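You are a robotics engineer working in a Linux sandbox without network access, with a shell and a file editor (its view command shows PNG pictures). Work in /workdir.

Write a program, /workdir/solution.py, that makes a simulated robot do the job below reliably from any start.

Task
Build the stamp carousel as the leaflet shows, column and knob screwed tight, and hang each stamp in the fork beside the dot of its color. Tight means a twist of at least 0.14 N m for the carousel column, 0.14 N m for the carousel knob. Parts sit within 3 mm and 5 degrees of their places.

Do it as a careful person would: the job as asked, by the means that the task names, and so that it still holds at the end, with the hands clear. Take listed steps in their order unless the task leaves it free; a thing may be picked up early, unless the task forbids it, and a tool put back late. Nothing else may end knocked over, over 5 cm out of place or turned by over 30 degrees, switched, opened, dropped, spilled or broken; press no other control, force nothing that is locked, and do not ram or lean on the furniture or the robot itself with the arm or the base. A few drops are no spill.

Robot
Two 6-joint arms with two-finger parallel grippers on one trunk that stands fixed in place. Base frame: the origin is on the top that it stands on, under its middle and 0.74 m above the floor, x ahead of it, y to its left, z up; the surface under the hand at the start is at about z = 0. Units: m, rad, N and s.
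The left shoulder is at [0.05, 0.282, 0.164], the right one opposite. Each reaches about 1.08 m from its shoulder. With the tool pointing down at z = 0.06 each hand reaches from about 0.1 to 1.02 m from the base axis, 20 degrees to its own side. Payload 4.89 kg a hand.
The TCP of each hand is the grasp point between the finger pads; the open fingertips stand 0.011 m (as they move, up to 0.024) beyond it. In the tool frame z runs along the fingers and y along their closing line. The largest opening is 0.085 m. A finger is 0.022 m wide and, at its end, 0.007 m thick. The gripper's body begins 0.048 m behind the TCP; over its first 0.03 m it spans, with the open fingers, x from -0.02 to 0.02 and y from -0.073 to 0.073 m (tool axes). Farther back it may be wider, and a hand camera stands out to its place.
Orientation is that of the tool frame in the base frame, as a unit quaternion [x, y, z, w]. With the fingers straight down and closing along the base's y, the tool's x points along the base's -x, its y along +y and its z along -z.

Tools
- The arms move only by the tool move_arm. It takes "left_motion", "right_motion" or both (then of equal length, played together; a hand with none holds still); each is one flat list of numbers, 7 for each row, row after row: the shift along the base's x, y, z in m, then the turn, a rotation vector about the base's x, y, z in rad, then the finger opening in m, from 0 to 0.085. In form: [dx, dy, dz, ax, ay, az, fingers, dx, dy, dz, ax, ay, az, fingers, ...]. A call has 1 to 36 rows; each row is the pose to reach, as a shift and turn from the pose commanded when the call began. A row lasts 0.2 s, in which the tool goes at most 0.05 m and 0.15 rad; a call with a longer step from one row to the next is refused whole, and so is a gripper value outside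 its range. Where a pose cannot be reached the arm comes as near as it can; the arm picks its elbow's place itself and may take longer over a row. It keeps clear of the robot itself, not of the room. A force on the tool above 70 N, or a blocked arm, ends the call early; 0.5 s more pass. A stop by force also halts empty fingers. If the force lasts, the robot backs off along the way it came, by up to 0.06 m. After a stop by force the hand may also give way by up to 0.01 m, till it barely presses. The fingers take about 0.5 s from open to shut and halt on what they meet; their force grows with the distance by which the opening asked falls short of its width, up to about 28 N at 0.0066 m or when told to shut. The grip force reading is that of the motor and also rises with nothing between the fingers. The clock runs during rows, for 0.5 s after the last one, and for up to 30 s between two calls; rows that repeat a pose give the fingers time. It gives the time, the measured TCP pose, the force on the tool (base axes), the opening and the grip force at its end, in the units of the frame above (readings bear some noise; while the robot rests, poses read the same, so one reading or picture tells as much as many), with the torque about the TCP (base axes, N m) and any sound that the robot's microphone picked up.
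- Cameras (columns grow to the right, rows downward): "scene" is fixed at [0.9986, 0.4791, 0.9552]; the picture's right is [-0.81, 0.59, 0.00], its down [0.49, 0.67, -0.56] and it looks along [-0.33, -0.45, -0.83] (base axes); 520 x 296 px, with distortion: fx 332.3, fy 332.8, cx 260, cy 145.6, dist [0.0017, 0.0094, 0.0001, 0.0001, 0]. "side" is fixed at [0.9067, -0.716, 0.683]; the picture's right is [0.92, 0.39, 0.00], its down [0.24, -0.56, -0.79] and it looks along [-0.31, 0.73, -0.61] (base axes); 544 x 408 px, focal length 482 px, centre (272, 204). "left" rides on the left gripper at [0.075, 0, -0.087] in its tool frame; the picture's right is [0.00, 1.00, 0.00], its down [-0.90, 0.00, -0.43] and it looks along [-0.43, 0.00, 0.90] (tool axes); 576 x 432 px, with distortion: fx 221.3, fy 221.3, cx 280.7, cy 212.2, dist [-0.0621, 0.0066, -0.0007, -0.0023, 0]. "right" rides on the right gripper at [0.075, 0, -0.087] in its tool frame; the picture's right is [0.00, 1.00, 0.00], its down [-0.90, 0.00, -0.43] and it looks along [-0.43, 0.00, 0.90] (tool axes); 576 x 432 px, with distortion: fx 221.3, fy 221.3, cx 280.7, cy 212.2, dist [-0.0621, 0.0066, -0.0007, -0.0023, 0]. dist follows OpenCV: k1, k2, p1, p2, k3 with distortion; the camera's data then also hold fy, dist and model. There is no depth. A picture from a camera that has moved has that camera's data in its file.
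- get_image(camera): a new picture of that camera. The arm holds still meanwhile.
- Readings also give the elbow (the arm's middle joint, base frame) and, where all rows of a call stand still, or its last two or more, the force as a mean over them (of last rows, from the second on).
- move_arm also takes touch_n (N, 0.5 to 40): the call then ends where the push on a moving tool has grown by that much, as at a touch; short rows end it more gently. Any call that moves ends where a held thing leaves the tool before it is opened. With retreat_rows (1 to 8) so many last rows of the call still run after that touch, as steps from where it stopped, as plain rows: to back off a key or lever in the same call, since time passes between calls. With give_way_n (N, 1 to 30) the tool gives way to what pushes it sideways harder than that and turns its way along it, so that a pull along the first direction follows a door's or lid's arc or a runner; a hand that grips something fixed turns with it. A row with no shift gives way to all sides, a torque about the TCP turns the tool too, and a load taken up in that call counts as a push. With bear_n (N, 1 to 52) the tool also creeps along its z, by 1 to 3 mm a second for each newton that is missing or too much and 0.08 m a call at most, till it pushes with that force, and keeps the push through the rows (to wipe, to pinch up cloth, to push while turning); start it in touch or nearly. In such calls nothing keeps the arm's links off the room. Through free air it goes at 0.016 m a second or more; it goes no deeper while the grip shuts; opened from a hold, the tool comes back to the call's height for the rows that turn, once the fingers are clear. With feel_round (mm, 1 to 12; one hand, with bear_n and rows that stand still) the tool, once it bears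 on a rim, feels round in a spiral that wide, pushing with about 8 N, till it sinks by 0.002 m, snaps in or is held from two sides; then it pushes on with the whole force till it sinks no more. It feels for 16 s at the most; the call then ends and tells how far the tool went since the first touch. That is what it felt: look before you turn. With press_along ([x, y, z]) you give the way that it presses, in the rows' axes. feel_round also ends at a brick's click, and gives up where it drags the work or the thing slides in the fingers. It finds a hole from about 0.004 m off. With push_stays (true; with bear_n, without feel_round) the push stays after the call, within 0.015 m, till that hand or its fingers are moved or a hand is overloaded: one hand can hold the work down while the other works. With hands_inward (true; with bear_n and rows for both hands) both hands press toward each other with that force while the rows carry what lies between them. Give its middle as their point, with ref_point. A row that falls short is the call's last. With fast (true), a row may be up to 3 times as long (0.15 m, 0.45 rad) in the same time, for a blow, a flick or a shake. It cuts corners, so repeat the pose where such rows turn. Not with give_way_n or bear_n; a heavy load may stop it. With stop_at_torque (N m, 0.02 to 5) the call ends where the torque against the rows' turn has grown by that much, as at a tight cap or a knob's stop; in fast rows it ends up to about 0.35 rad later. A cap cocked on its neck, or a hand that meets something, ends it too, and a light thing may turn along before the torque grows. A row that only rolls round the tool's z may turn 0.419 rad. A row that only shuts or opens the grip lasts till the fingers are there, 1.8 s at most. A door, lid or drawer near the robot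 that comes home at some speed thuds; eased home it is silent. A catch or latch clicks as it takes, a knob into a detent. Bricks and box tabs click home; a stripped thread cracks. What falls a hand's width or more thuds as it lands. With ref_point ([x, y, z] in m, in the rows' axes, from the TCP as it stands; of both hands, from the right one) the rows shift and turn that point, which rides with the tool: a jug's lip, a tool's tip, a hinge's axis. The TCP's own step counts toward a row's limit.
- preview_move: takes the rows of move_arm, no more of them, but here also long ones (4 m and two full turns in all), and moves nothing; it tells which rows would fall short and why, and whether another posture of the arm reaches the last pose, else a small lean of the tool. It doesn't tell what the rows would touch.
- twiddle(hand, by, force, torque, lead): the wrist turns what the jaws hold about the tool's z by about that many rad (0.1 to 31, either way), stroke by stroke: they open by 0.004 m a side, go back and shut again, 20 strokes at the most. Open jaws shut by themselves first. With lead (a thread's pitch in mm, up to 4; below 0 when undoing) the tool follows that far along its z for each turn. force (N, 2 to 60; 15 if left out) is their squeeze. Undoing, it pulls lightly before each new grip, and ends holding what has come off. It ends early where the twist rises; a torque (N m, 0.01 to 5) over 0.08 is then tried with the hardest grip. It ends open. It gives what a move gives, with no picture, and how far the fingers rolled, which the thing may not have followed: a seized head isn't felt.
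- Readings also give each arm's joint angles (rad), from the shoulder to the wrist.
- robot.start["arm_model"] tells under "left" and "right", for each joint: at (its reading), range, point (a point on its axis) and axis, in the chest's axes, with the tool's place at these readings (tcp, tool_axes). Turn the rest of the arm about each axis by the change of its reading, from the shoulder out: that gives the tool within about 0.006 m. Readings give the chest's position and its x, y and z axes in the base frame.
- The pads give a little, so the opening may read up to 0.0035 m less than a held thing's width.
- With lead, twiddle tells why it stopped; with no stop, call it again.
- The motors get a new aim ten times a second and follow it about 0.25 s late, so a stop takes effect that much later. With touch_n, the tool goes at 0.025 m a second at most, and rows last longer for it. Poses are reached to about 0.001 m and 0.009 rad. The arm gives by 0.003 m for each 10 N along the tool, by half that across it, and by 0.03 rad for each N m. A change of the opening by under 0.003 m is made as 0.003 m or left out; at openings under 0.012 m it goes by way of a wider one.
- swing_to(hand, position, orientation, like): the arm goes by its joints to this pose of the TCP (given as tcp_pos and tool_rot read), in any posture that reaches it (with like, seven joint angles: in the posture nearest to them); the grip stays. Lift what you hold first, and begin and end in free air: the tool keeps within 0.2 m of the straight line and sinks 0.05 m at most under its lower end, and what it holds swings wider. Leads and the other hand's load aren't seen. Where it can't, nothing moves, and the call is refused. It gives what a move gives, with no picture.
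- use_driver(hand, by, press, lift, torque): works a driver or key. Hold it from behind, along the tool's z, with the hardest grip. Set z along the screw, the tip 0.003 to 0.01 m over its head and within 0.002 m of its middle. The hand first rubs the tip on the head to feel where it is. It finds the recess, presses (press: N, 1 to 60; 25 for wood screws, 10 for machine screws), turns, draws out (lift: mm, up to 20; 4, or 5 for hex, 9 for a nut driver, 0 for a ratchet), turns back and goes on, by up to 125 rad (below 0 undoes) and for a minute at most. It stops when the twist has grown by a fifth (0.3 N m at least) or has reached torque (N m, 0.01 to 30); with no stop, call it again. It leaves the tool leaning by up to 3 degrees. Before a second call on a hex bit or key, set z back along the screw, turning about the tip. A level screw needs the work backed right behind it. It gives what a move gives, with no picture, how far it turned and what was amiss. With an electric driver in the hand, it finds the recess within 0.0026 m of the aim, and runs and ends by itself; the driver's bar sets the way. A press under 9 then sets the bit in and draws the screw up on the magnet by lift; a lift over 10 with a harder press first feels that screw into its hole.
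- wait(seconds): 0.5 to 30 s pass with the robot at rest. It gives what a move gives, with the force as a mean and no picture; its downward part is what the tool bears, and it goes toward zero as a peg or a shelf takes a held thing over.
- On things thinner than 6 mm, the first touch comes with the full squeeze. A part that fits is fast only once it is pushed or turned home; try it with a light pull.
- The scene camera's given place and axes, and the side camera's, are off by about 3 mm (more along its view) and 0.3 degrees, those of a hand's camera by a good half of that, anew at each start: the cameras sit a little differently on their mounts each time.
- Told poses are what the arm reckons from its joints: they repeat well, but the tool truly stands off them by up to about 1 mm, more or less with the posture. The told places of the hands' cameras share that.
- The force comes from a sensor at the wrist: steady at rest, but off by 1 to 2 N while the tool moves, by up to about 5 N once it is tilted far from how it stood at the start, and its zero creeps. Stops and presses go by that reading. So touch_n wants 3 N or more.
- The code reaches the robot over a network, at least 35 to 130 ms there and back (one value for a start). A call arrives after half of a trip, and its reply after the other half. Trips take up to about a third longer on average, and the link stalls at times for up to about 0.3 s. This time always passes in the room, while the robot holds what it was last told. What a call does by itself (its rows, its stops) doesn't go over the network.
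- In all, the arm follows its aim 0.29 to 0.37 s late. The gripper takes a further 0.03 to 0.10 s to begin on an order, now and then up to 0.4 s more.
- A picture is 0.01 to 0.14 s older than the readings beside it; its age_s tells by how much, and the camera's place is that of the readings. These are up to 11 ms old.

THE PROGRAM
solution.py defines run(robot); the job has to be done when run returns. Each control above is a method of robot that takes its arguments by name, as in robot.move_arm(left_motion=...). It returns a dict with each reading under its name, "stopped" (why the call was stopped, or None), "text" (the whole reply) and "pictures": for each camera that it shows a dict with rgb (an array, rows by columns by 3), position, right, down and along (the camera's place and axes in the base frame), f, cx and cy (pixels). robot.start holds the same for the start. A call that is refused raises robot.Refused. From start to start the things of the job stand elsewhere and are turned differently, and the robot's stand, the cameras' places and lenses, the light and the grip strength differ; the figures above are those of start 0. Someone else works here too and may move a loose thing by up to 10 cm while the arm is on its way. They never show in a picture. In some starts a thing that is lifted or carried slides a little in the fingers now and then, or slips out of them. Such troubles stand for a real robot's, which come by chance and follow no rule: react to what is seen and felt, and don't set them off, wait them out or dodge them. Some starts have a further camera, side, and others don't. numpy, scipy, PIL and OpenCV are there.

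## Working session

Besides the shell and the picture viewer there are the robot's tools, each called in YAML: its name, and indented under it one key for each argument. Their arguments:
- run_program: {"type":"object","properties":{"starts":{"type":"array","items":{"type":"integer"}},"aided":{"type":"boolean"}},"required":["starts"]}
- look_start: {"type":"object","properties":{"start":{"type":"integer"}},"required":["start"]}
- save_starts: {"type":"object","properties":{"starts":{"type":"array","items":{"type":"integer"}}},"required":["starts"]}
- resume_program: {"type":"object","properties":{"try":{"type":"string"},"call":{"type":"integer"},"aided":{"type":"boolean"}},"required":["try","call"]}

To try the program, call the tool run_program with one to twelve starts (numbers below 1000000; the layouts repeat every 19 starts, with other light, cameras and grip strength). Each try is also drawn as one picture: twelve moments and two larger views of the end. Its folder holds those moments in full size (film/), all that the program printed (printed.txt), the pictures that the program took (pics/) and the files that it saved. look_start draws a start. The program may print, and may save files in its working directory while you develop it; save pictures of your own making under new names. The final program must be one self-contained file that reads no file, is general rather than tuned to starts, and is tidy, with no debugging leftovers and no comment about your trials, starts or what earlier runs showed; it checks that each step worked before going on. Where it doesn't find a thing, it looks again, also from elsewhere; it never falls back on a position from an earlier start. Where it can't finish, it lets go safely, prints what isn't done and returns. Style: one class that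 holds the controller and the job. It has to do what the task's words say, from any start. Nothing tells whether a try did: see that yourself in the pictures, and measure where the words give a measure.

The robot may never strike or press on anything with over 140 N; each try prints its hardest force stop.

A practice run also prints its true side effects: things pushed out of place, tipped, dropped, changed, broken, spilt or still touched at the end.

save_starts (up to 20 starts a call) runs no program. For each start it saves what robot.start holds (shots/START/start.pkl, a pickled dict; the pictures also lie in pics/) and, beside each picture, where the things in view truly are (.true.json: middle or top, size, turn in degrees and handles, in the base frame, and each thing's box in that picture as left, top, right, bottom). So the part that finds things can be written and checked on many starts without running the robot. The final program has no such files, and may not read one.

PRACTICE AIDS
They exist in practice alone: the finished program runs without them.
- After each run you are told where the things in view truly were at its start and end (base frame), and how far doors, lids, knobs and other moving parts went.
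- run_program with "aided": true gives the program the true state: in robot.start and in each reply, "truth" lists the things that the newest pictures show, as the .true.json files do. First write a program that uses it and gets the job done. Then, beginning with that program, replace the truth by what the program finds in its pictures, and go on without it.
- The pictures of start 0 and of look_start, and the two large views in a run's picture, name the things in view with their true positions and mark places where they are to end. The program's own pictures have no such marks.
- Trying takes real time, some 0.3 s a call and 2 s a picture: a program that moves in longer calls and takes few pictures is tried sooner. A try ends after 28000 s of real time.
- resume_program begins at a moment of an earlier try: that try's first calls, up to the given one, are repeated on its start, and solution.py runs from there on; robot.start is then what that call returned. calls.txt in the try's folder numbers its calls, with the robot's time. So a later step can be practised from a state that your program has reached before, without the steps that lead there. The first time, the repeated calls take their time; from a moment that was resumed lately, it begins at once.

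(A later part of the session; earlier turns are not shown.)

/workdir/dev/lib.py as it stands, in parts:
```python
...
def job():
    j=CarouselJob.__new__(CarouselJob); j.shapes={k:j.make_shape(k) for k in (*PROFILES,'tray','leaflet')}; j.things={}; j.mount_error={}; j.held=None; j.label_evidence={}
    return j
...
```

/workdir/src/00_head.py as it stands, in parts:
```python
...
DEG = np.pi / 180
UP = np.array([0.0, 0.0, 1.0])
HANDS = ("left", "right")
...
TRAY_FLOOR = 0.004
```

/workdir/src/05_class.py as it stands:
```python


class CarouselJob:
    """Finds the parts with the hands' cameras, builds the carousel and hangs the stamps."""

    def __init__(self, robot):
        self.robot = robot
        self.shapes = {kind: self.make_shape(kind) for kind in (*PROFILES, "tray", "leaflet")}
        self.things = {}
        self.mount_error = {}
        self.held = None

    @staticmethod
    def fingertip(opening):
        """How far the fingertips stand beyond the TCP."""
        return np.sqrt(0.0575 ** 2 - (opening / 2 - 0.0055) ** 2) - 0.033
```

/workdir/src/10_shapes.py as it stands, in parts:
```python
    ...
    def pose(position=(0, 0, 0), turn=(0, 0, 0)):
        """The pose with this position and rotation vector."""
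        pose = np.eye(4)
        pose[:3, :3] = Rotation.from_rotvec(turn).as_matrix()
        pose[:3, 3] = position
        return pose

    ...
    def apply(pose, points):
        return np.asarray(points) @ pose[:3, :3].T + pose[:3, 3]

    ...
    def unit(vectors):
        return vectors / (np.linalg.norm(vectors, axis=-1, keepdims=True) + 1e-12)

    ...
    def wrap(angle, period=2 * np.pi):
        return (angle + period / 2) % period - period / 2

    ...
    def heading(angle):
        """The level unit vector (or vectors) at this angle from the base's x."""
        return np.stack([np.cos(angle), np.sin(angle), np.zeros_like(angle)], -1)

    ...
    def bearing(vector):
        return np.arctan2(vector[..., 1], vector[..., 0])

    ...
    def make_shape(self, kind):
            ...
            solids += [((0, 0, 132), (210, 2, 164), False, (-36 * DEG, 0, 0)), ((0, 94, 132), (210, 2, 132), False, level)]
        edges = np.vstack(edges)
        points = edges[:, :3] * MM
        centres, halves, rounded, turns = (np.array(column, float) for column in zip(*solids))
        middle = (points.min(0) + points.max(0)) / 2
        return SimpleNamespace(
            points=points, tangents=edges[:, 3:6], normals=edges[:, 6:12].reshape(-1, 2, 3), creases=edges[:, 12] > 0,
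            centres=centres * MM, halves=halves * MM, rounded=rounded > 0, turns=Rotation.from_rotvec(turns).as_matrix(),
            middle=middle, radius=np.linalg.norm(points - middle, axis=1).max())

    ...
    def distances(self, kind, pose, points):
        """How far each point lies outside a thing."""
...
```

View /tmp/m.png

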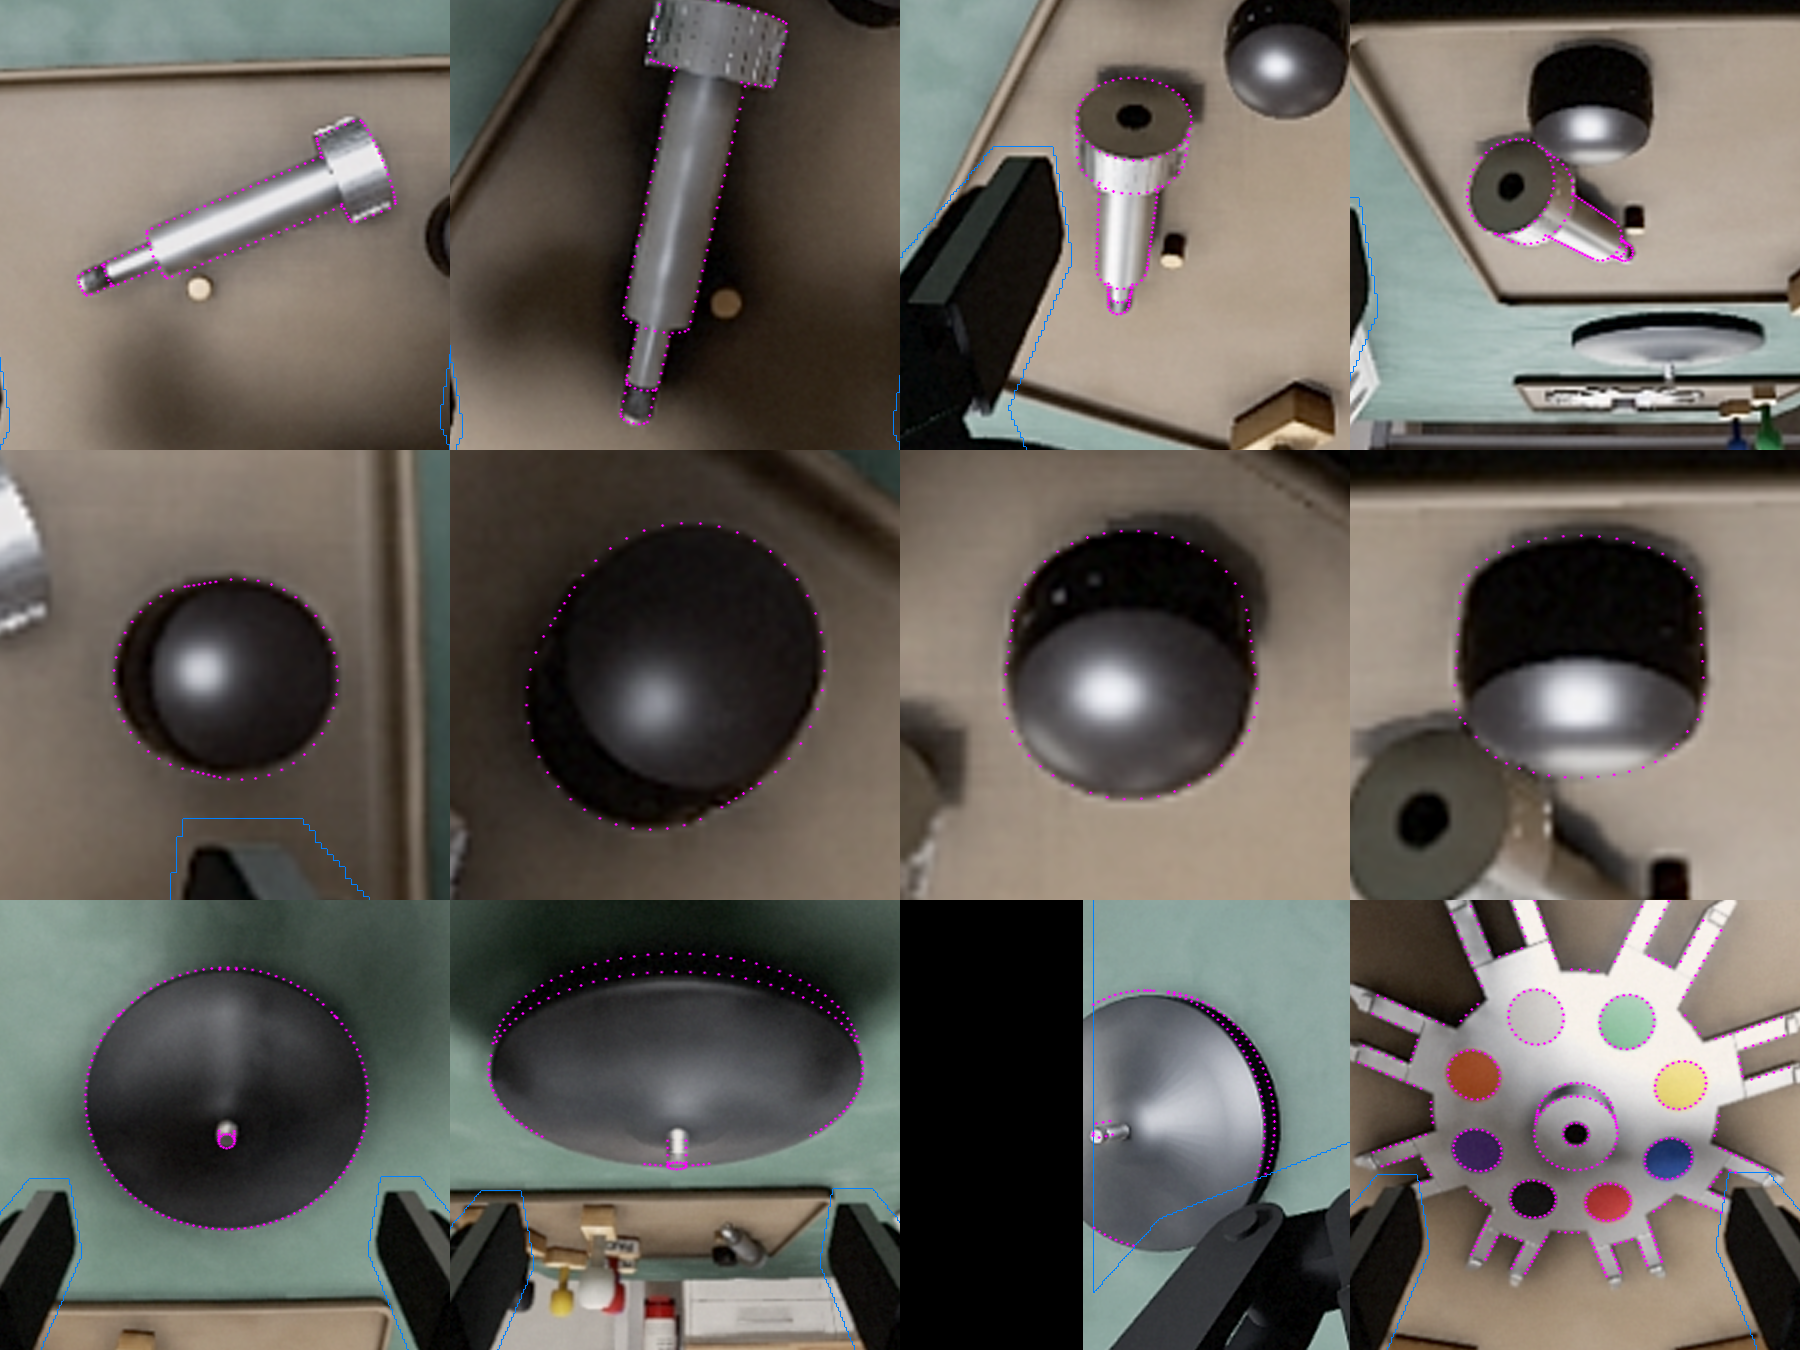

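```bash
cd /workdir && cat > src/30_motion.py <<'E'

    # ------------------------------------------------------------------ the arms and the room round them

    @staticmethod
    def tool_poses(stances):
        stances = np.asarray(stances, float)
        flat = stances.reshape(-1, 6)
        poses = np.tile(np.eye(4), (len(flat), 1, 1))
        poses[:, :3, :3] = Rotation.from_euler("ZYX", flat[:, 3:]).as_matrix() * (-1, 1, -1)
        poses[:, :3, 3] = flat[:, :3]
        return poses.reshape(stances.shape[:-1] + (4, 4))

    def stances(self, hand, tools):
        """Tool poses as stances, with the yaw wound as the wrist's roll has to take it."""
        flat = np.reshape(tools, (-1, 4, 4))
        angles = Rotation.from_matrix(flat[:, :3, :3] * (-1, 1, -1)).as_euler("ZYX")
        wound = self.arm(hand, flat).wound
        angles[:, 0] = wound + self.wrap(angles[:, 0] - wound)
        return np.c_[flat[:, :3, 3], angles].reshape(np.shape(tools)[:-2] + (6,))

    def tool(self, hand):
        return self.pose(self.state[hand + "_tcp_pos"], Rotation.from_quat(self.state[hand + "_tool_rot"]).as_rotvec())

    def opening(self, hand):
        return float(np.clip(self.state[hand + "_opening"], 0, WIDE_OPEN))

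    def arm(self, hand, tools):
        """Inverse kinematics, elbow up: spheres along the links, and whether each pose is in reach."""
        side = 1 if hand == "right" else -1
        shoulder = np.array(SHOULDER) * (1, -side, 1)
        along = tools[:, :3, 2]
        wrist = tools[:, :3, 3] - 0.242 * along
        span = np.linalg.norm((wrist - shoulder)[:, :2], axis=1)
        swing = self.bearing(wrist - shoulder) - side * np.arcsin(0.134 / np.maximum(span, 0.134))
        ahead = self.heading(swing)
        inward = side * np.cross(UP, ahead)
        pitch_axis = side * self.unit(np.cross(along, inward))
        middle_wrist = wrist - 0.1 * pitch_axis
        first_wrist = middle_wrist - 0.127 * inward
        forward, height = ((first_wrist - shoulder) * ahead).sum(1), first_wrist[:, 2] - shoulder[2]
        stretch = np.hypot(forward, height)
        lift = np.arctan2(height, forward) + np.arccos(np.clip((0.425 ** 2 - 0.392 ** 2 + stretch ** 2) / (0.85 * stretch), -1, 1))
        elbow = shoulder + 0.425 * (np.cos(lift)[:, None] * ahead + np.sin(lift)[:, None] * UP)
        roll = np.arctan2(-(tools[:, :3, 1] * pitch_axis).sum(1), -(tools[:, :3, 0] * pitch_axis).sum(1))
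        links = ((shoulder + 0.038 * inward, shoulder + 0.158 * inward, 0.06, 4),
                 (shoulder + 0.138 * inward, elbow + 0.138 * inward, 0.055, 10),
                 (elbow + 0.138 * inward, elbow, 0.06, 3), (elbow, first_wrist, 0.047, 10),
                 (first_wrist - 0.03 * inward, middle_wrist, 0.05, 4), (middle_wrist - 0.04 * pitch_axis, wrist, 0.05, 4),
                 (wrist - 0.04 * along, wrist + 0.08 * along, 0.05, 4))
        return SimpleNamespace(
            centres=np.concatenate([np.linspace(a, b, count, axis=1) for a, b, _, count in links], 1),
            radii=np.concatenate([np.full(count, radius) for _, _, radius, count in links]), wound=swing + roll,
            in_reach=(span > 0.17) & (stretch > 0.15) & (stretch < 0.79) & (lift < 170 * DEG) & (abs(roll) < 2.98))

    def hand_spheres(self, opening):
        """Rows of (x, y, z, radius) in the tool frame; the first twelve make up the finger pads."""
        inner, tip = opening / 2, self.fingertip(opening)
        pads = [(sx * x, sy * (inner + y), tip - back, radius) for sx in (-1, 1) for sy in (-1, 1)
                for x, y, back, radius in ((0.007, 0.004, 0.004, 0.005), (0.005, 0.005, 0.016, 0.008), (0.005, 0.007, 0.03, 0.009))]
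        links = [(0, sy * y, z, radius) for sy in (-1, 1)
                 for y, z, radius in ((inner + 0.01, tip - 0.045, 0.017), (inner + 0.022, tip - 0.054, 0.018), (0.045, -0.072, 0.026))]
        body = [(0, 0, -0.08, 0.036), (0, 0, -0.115, 0.046), (0.075, 0, -0.098, 0.034), (0.045, 0, -0.125, 0.03)]
        return np.array(pads + links + body)

    def spheres(self, hand, tools, opening):
        """Spheres that cover a hand and its arm at each of these poses."""
        arm, hand_rows = self.arm(hand, tools), self.hand_spheres(opening)
        centres = np.einsum("nij,kj->nki", tools[:, :3, :3], hand_rows[:, :3]) + tools[:, None, :3, 3]
        return np.concatenate([centres, arm.centres], 1), np.r_[hand_rows[:, 3], arm.radii], arm.in_reach

    def clearance(self, hand, tools, opening, ignore=(), other_arm=True):
        """The gap, up to 0.05 m, that an arm and its load leave at each pose; -1 out of reach."""
        flat = np.reshape(tools, (-1, 4, 4))
        centres, radii, in_reach = self.spheres(hand, flat, opening)
        gaps = np.minimum((centres[:, 12:, 2] - radii[12:]).min(1) - TRAY_FLOOR, 0.05)
        if other_arm:
            other = HANDS[hand == "left"]
            others, other_radii, _ = self.spheres(other, self.tool(other)[None], self.opening(other))
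            apart = np.linalg.norm(centres[:, 12:, None] - others[0, 12:], axis=-1) - radii[12:, None] - other_radii[12:]
            gaps = np.minimum(gaps, apart.min((1, 2)) - 0.02)
        if self.held and hand == self.holder:
            load = self.apply(self.grip, self.shapes[self.things[self.held].kind].hull)
            centres = np.concatenate([centres, np.einsum("nij,kj->nki", flat[:, :3, :3], load) + flat[:, None, :3, 3]], 1)
            radii = np.r_[radii, np.full(len(load), 0.002)]
        for name, thing in self.things.items():
            if name == self.held or name in ignore:
                continue
            shape = self.shapes[thing.kind]
            local = (centres - thing.pose[:3, 3]) @ thing.pose[:3, :3] - shape.middle
            which, sphere = np.nonzero((abs(local) - shape.extent).max(-1) < radii + 0.05)
            if len(which):
                np.minimum.at(gaps, which, self.distances(thing.kind, thing.pose, centres[which, sphere]) - radii[sphere])
        return np.where(in_reach, gaps, -1).reshape(np.shape(tools)[:-2])

    # ------------------------------------------------------------------ moving

    @staticmethod
    def steps(start, goal, step, turn):
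        """Evenly spaced stances after a start, up to a goal."""
        count = max(np.linalg.norm((goal - start)[:3]) / step, abs(goal - start)[3:].sum() / turn, 1)
        return np.linspace(start, goal, int(np.ceil(count)) + 1)[1:]

    def play(self, hand, tools, **options):
        """Runs the tool through these poses. Tells whether it went on to the end."""
        while len(tools):
            start = self.tool(hand)
            turns = Rotation.from_matrix(tools[:, :3, :3] @ start[:3, :3].T).as_rotvec()
            count = min(34, np.argmax(np.r_[np.linalg.norm(turns, axis=1) > 2.8, True]))
            rows = np.c_[tools[:count, :3, 3] - start[:3, 3], turns[:count], np.full(count, self.fingers[hand])]
            tools = tools[count:]
            if not len(tools):
                rows = np.vstack([rows, rows[-1], rows[-1]])
            self.state = self.robot.move_arm(**{hand + "_motion": rows.ravel().tolist()}, **options)
            if self.held and hand == self.holder:
                self.things[self.held].pose = self.tool(hand) @ self.grip
            if self.state["stopped"]:
                return False
        return True

    def glide(self, hand, goal, step=0.04, **options):
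        """Moves the tool straight to a pose. Tells whether it got there."""
        path = self.steps(*self.stances(hand, [self.tool(hand), goal]), step, 0.13)
        finished = self.play(hand, self.tool_poses(path), **options)
        return finished and np.linalg.norm((self.tool(hand) - goal)[:3, 3]) < 0.004

    def route(self, hand, goal, opening):
        """The lowest way up, across and down to a pose that leaves room, or None."""
        start, end = self.stances(hand, [self.tool(hand), goal])
        least = min(0.012, self.clearance(hand, np.array([self.tool(hand), goal]), opening).min() - 0.002)
        detours = [np.zeros(2)] + [self.heading(angle)[:2] * 0.15 for angle in np.arange(4) * 90 * DEG]
        for detour, rise in itertools.product(detours, (0, 0.02, 0.04, 0.07, 0.1, 0.15, 0.22, 0.3)):
            corners = np.array([start, start, (start + end) / 2, end, end])
            corners[1:4, 2] = max(start[2], end[2]) + rise
            corners[2, :2] += detour
            corners = corners if detour.any() else np.delete(corners, 2, 0)
            legs = [self.tool_poses(self.steps(a, b, 0.012, 0.1)) for a, b in zip(corners, corners[1:])]
            needs = [least] + [0.012] * (len(legs) - 2) + [least]
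            if all(self.clearance(hand, leg, opening).min() > max(need, -0.02) for leg, need in zip(legs, needs)):
                return [self.tool_poses(b) for a, b in zip(corners, corners[1:]) if abs(b - a).max() > 1e-4]
        return None

    def travel(self, hand, goal, opening=None):
        """Takes a hand through free air to a pose; empty fingers take the opening on the way."""
        corners = self.route(hand, goal, max(self.opening(hand), opening or 0))
        if corners is None:
            raise RuntimeError(f"the {hand} hand has no free way")
        for corner in corners:
            if opening is not None and corner[2, 3] >= max(c[2, 3] for c in corners) - 1e-6:
                self.fingers[hand] = opening
            if not self.glide(hand, corner, 0.03 if self.held else 0.04):
                raise RuntimeError(f"the {hand} hand was held up on its way")
        if opening is not None and abs(self.opening(hand) - opening) > 0.004:
            self.set_fingers(hand, opening)

    def set_fingers(self, hand, opening):
        self.fingers[hand] = opening
        self.state = self.robot.move_arm(**{hand + "_motion": [0, 0, 0, 0, 0, 0, opening] * 3})
E
python - <<'E'
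import re
p='/workdir/src/10_shapes.py'; s=open(p).read()
s=s.replace("middle=middle, radius=np.linalg.norm(points - middle, axis=1).max())","middle=middle, extent=points.max(0) - middle, radius=np.linalg.norm(points - middle, axis=1).max(),\n            hull=points[np.unique(np.round(points / 0.009), axis=0, return_index=True)[1]])")
open(p,'w').write(s)
p='/workdir/src/00_head.py'; s=open(p).read()
s+='WIDE_OPEN = 0.085\nSHOULDER = (0.06, 0.42, 0.163)\n'
open(p,'w').write(s)
p='/workdir/src/05_class.py'; s=open(p).read()
s=s.replace("        self.held = None\n","        self.held = self.holder = self.grip = None\n        self.state = robot.start\n        self.fingers = {hand: WIDE_OPEN for hand in HANDS}\n")
open(p,'w').write(s)
E
cat > dev/t3.py <<'E'
from lib import *
j=job(); print({k:len(s.hull) for k,s in j.shapes.items()})
for s in (0,1,13):
    j.state=pickle.load(open(f'/workdir/shots/{s}/start.pkl','rb'))
    for h in HANDS:
        a=j.arm(h,j.tool(h)[None]); print(s,h,a.centres[0,16].round(3),j.state[h+'_elbow'],a.wound,a.in_reach,j.stances(h,j.tool(h)).round(3),j.clearance(h,j.tool(h),.085))
E
cd dev; python t3.py
```

```text
{'foot': 266, 'column': 80, 'wheel': 180, 'knob': 52, 'stamp': 71, 'tray': 98, 'leaflet': 188}
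0 left [0.021 0.423 0.586] [0.0212, 0.416, 0.5869] [0.] [ True] [0.501 0.252 0.327 0.    0.    0.   ] 0.05
0 right [ 0.121 -0.4    0.583] [0.1191, -0.3941, 0.5842] [0.] [ True] [ 0.547 -0.123  0.309  0.     0.     0.   ] 0.05
1 left [0.073 0.423 0.588] [0.074, 0.4158, 0.5891] [0.] [ True] [0.578 0.381 0.289 0.    0.    0.   ] 0.05
1 right [ 0.166 -0.398  0.574] [0.165, -0.3912, 0.5752] [-0.00199817] [ True] [ 0.611 -0.169  0.242 -0.002 -0.002 -0.002] 0.05
13 left [0.067 0.419 0.588] [0.0659, 0.412, 0.5889] [-0.002] [ True] [ 0.519  0.213  0.241 -0.002  0.     0.   ] 0.05
13 right [-0.006 -0.436  0.583] [-0.0069, -0.4292, 0.5841] [4.60265023e-07] [ True] [ 0.435 -0.191  0.276  0.     0.002  0.   ] 0.05
```

```bash
cd /workdir && df -h . | tail -1; du -sh runs; ls runs/009_start20/pics | head -8; cat > dev/hooks.py <<'E'


import pickle, time
NAMES=dict(paid='red',copy='blue',draft='yellow',posted='green',entered='white',overdue='orange',filed='purple',void='black')
def tname(n):
    w=n.split()
    return w[1] if w[0]=='carousel' else (n if w[1]=='tray' else NAMES[w[0]])
class Dev(CarouselJob):
    def __init__(s,robot):
        super().__init__(robot); s.meta=[]; s.T={}; s.note_truth(robot.start)
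    def note_truth(s,r):
        for t in r.get('truth') or []: s.T[tname(t['name'])]=t
    def snap(s,cam,tag):
        r=s.robot.get_image(camera=cam); s.note_truth(r); p=dict(r['pictures'][cam]); p.pop('rgb')
        m=dict(cam=cam,tag=tag,picture=p,truth=r.get('truth'),time=s.state['time'])
        if cam in HANDS: m.update(tool=s.tool(cam),opening=s.opening(cam))
        s.meta.append(m); pickle.dump(s.meta,open('meta.pkl','wb'))
    def from_truth(s):
        for n,t in s.T.items():
            kind='tray' if 'tray' in n else 'stamp' if n in FORKS else n
            if kind=='column' and t['tilt']>20: pose=s.pose((*t['centre'][:2],0)); kind='foot'
            else: pose=s.pose((*t['centre'][:2],t['foot_top_z'][0]),t['yaw']*DEG*UP)
            s.things[n]=SimpleNamespace(kind=kind,pose=pose)
E
cat > dev/exp1.py <<'E'
def run(robot):
    j=Dev(robot)
    j.snap('scene','scene')
    home={}
    for h in HANDS:
        t=j.tool(h); w=np.r_[t[:2,3],.62]
        for tilt in (0,40*DEG):
            g=j.tool_poses([0,0,0,0,tilt,0]); g[:3,3]=w+.242*g[:3,2]
            j.glide(h,g); j.snap(h,'over')
            if tilt==0: home[h]=g
        j.glide(h,home[h])
    j.from_truth(); print(sorted(j.T))
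    def go(h,st,op=None):
        st=np.array(st,float); st=np.atleast_2d(st); G=j.tool_poses(st); c=j.clearance(h,G,op or .085)
        for g,cc in zip(G,c):
            if cc>.015:
                try: j.travel(h,g,op); return True
                except RuntimeError as e: print('fail',h,e,j.state['text'][:200]); return False
        print('skip',h,st[0].round(2),c.round(3)); return False
    def aim(p,dist,yaw,tilt=0,side=0,up=0):
        R=j.tool_poses([0,0,0,yaw,tilt,0])[:3,:3]
        d=j.unit(np.array([-.43+.9*up,side,.903+.43*up]))
        return np.r_[p-R@(np.array([.075,0,-.087])+d*dist),yaw,tilt,0]
    def park(h):
        s=1 if h=='left' else -1
        G=j.tool_poses([(x,s*y,.33,0,0,0) for x,y in ((.5,.5),(.55,.4),(.55,.3),(.5,.25),(.6,.1))]); c=j.clearance(h,G,.085)
        j.travel(h,G[np.argmax(np.minimum(c,.02)-.001*np.arange(5))],.085)
    F=np.r_[j.T['foot']['centre'][:2],.015]
    for h in HANDS:
        park(HANDS[h=='left'])
        tray=np.r_[j.T['stamp tray' if h=='left' else 'wheel tray']['centre'][:2],0]
        for yaw in (-135,-45,45,135):
            if go(h,[np.r_[tray+j.heading(a*DEG)*.02+.25*UP,a*DEG,0,0] for a in (yaw,yaw+15,yaw-15)]): j.snap(h,'tray')
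        for yaw,dist,tilt,side,up in ((135,.2,0,0,.1),(45,.2,0,0,.1),(-45,.2,0,0,.1),(-135,.2,0,0,.1),(-135,.33,0,.6,.2),(-45,.33,0,-.6,.2),(45,.33,0,.6,.2),(135,.33,0,-.6,.2),(90,.17,25,0,.2),(0,.2,-30,0,.2),(-90,.17,25,0,.2)):
            if go(h,[aim(F,dist,a*DEG,tilt*DEG,side,up) for a in (yaw,yaw+15,yaw-15)]): j.snap(h,'foot')
        for n in (['column','knob','red','yellow','white','purple','orange','black'] if h=='left' else ['wheel','blue','green']):
            t=j.T[n]; p=np.r_[t['centre'][:2],.135]; y=(t['yaw']-90)*DEG
            ys=sorted(j.wrap(np.array([y,y+np.pi])),key=lambda a:abs(a-j.stances(h,j.tool(h))[3]))
            for a in ys:
                if go(h,[np.r_[p-j.heading(a+e)*.03+dz*UP,a+e,0,0] for dz in (0,.03) for e in (0,.3,-.3)],.085): j.snap(h,n)
    print('time',j.state['time'])
E
cat > build.sh <<'E'
#!/bin/bash
# build.sh [dev files...] : without arguments builds the final program
cd /workdir
if [ $# -eq 0 ]; then cat src/[0-9]*.py > solution.py; else cat src/[0-8]*.py "$@" > solution.py; fi
python -m py_compile solution.py && wc -l solution.py
E
chmod +x build.sh; ./build.sh dev/hooks.py dev/exp1.py
```

```text
/dev/vda        252G  1.8G   80G   3% /
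279M	runs
000_left.json
000_left.png
000_right.json
000_right.png
000_scene.json
000_scene.png
000_side.json
000_side.png
608 solution.py
```

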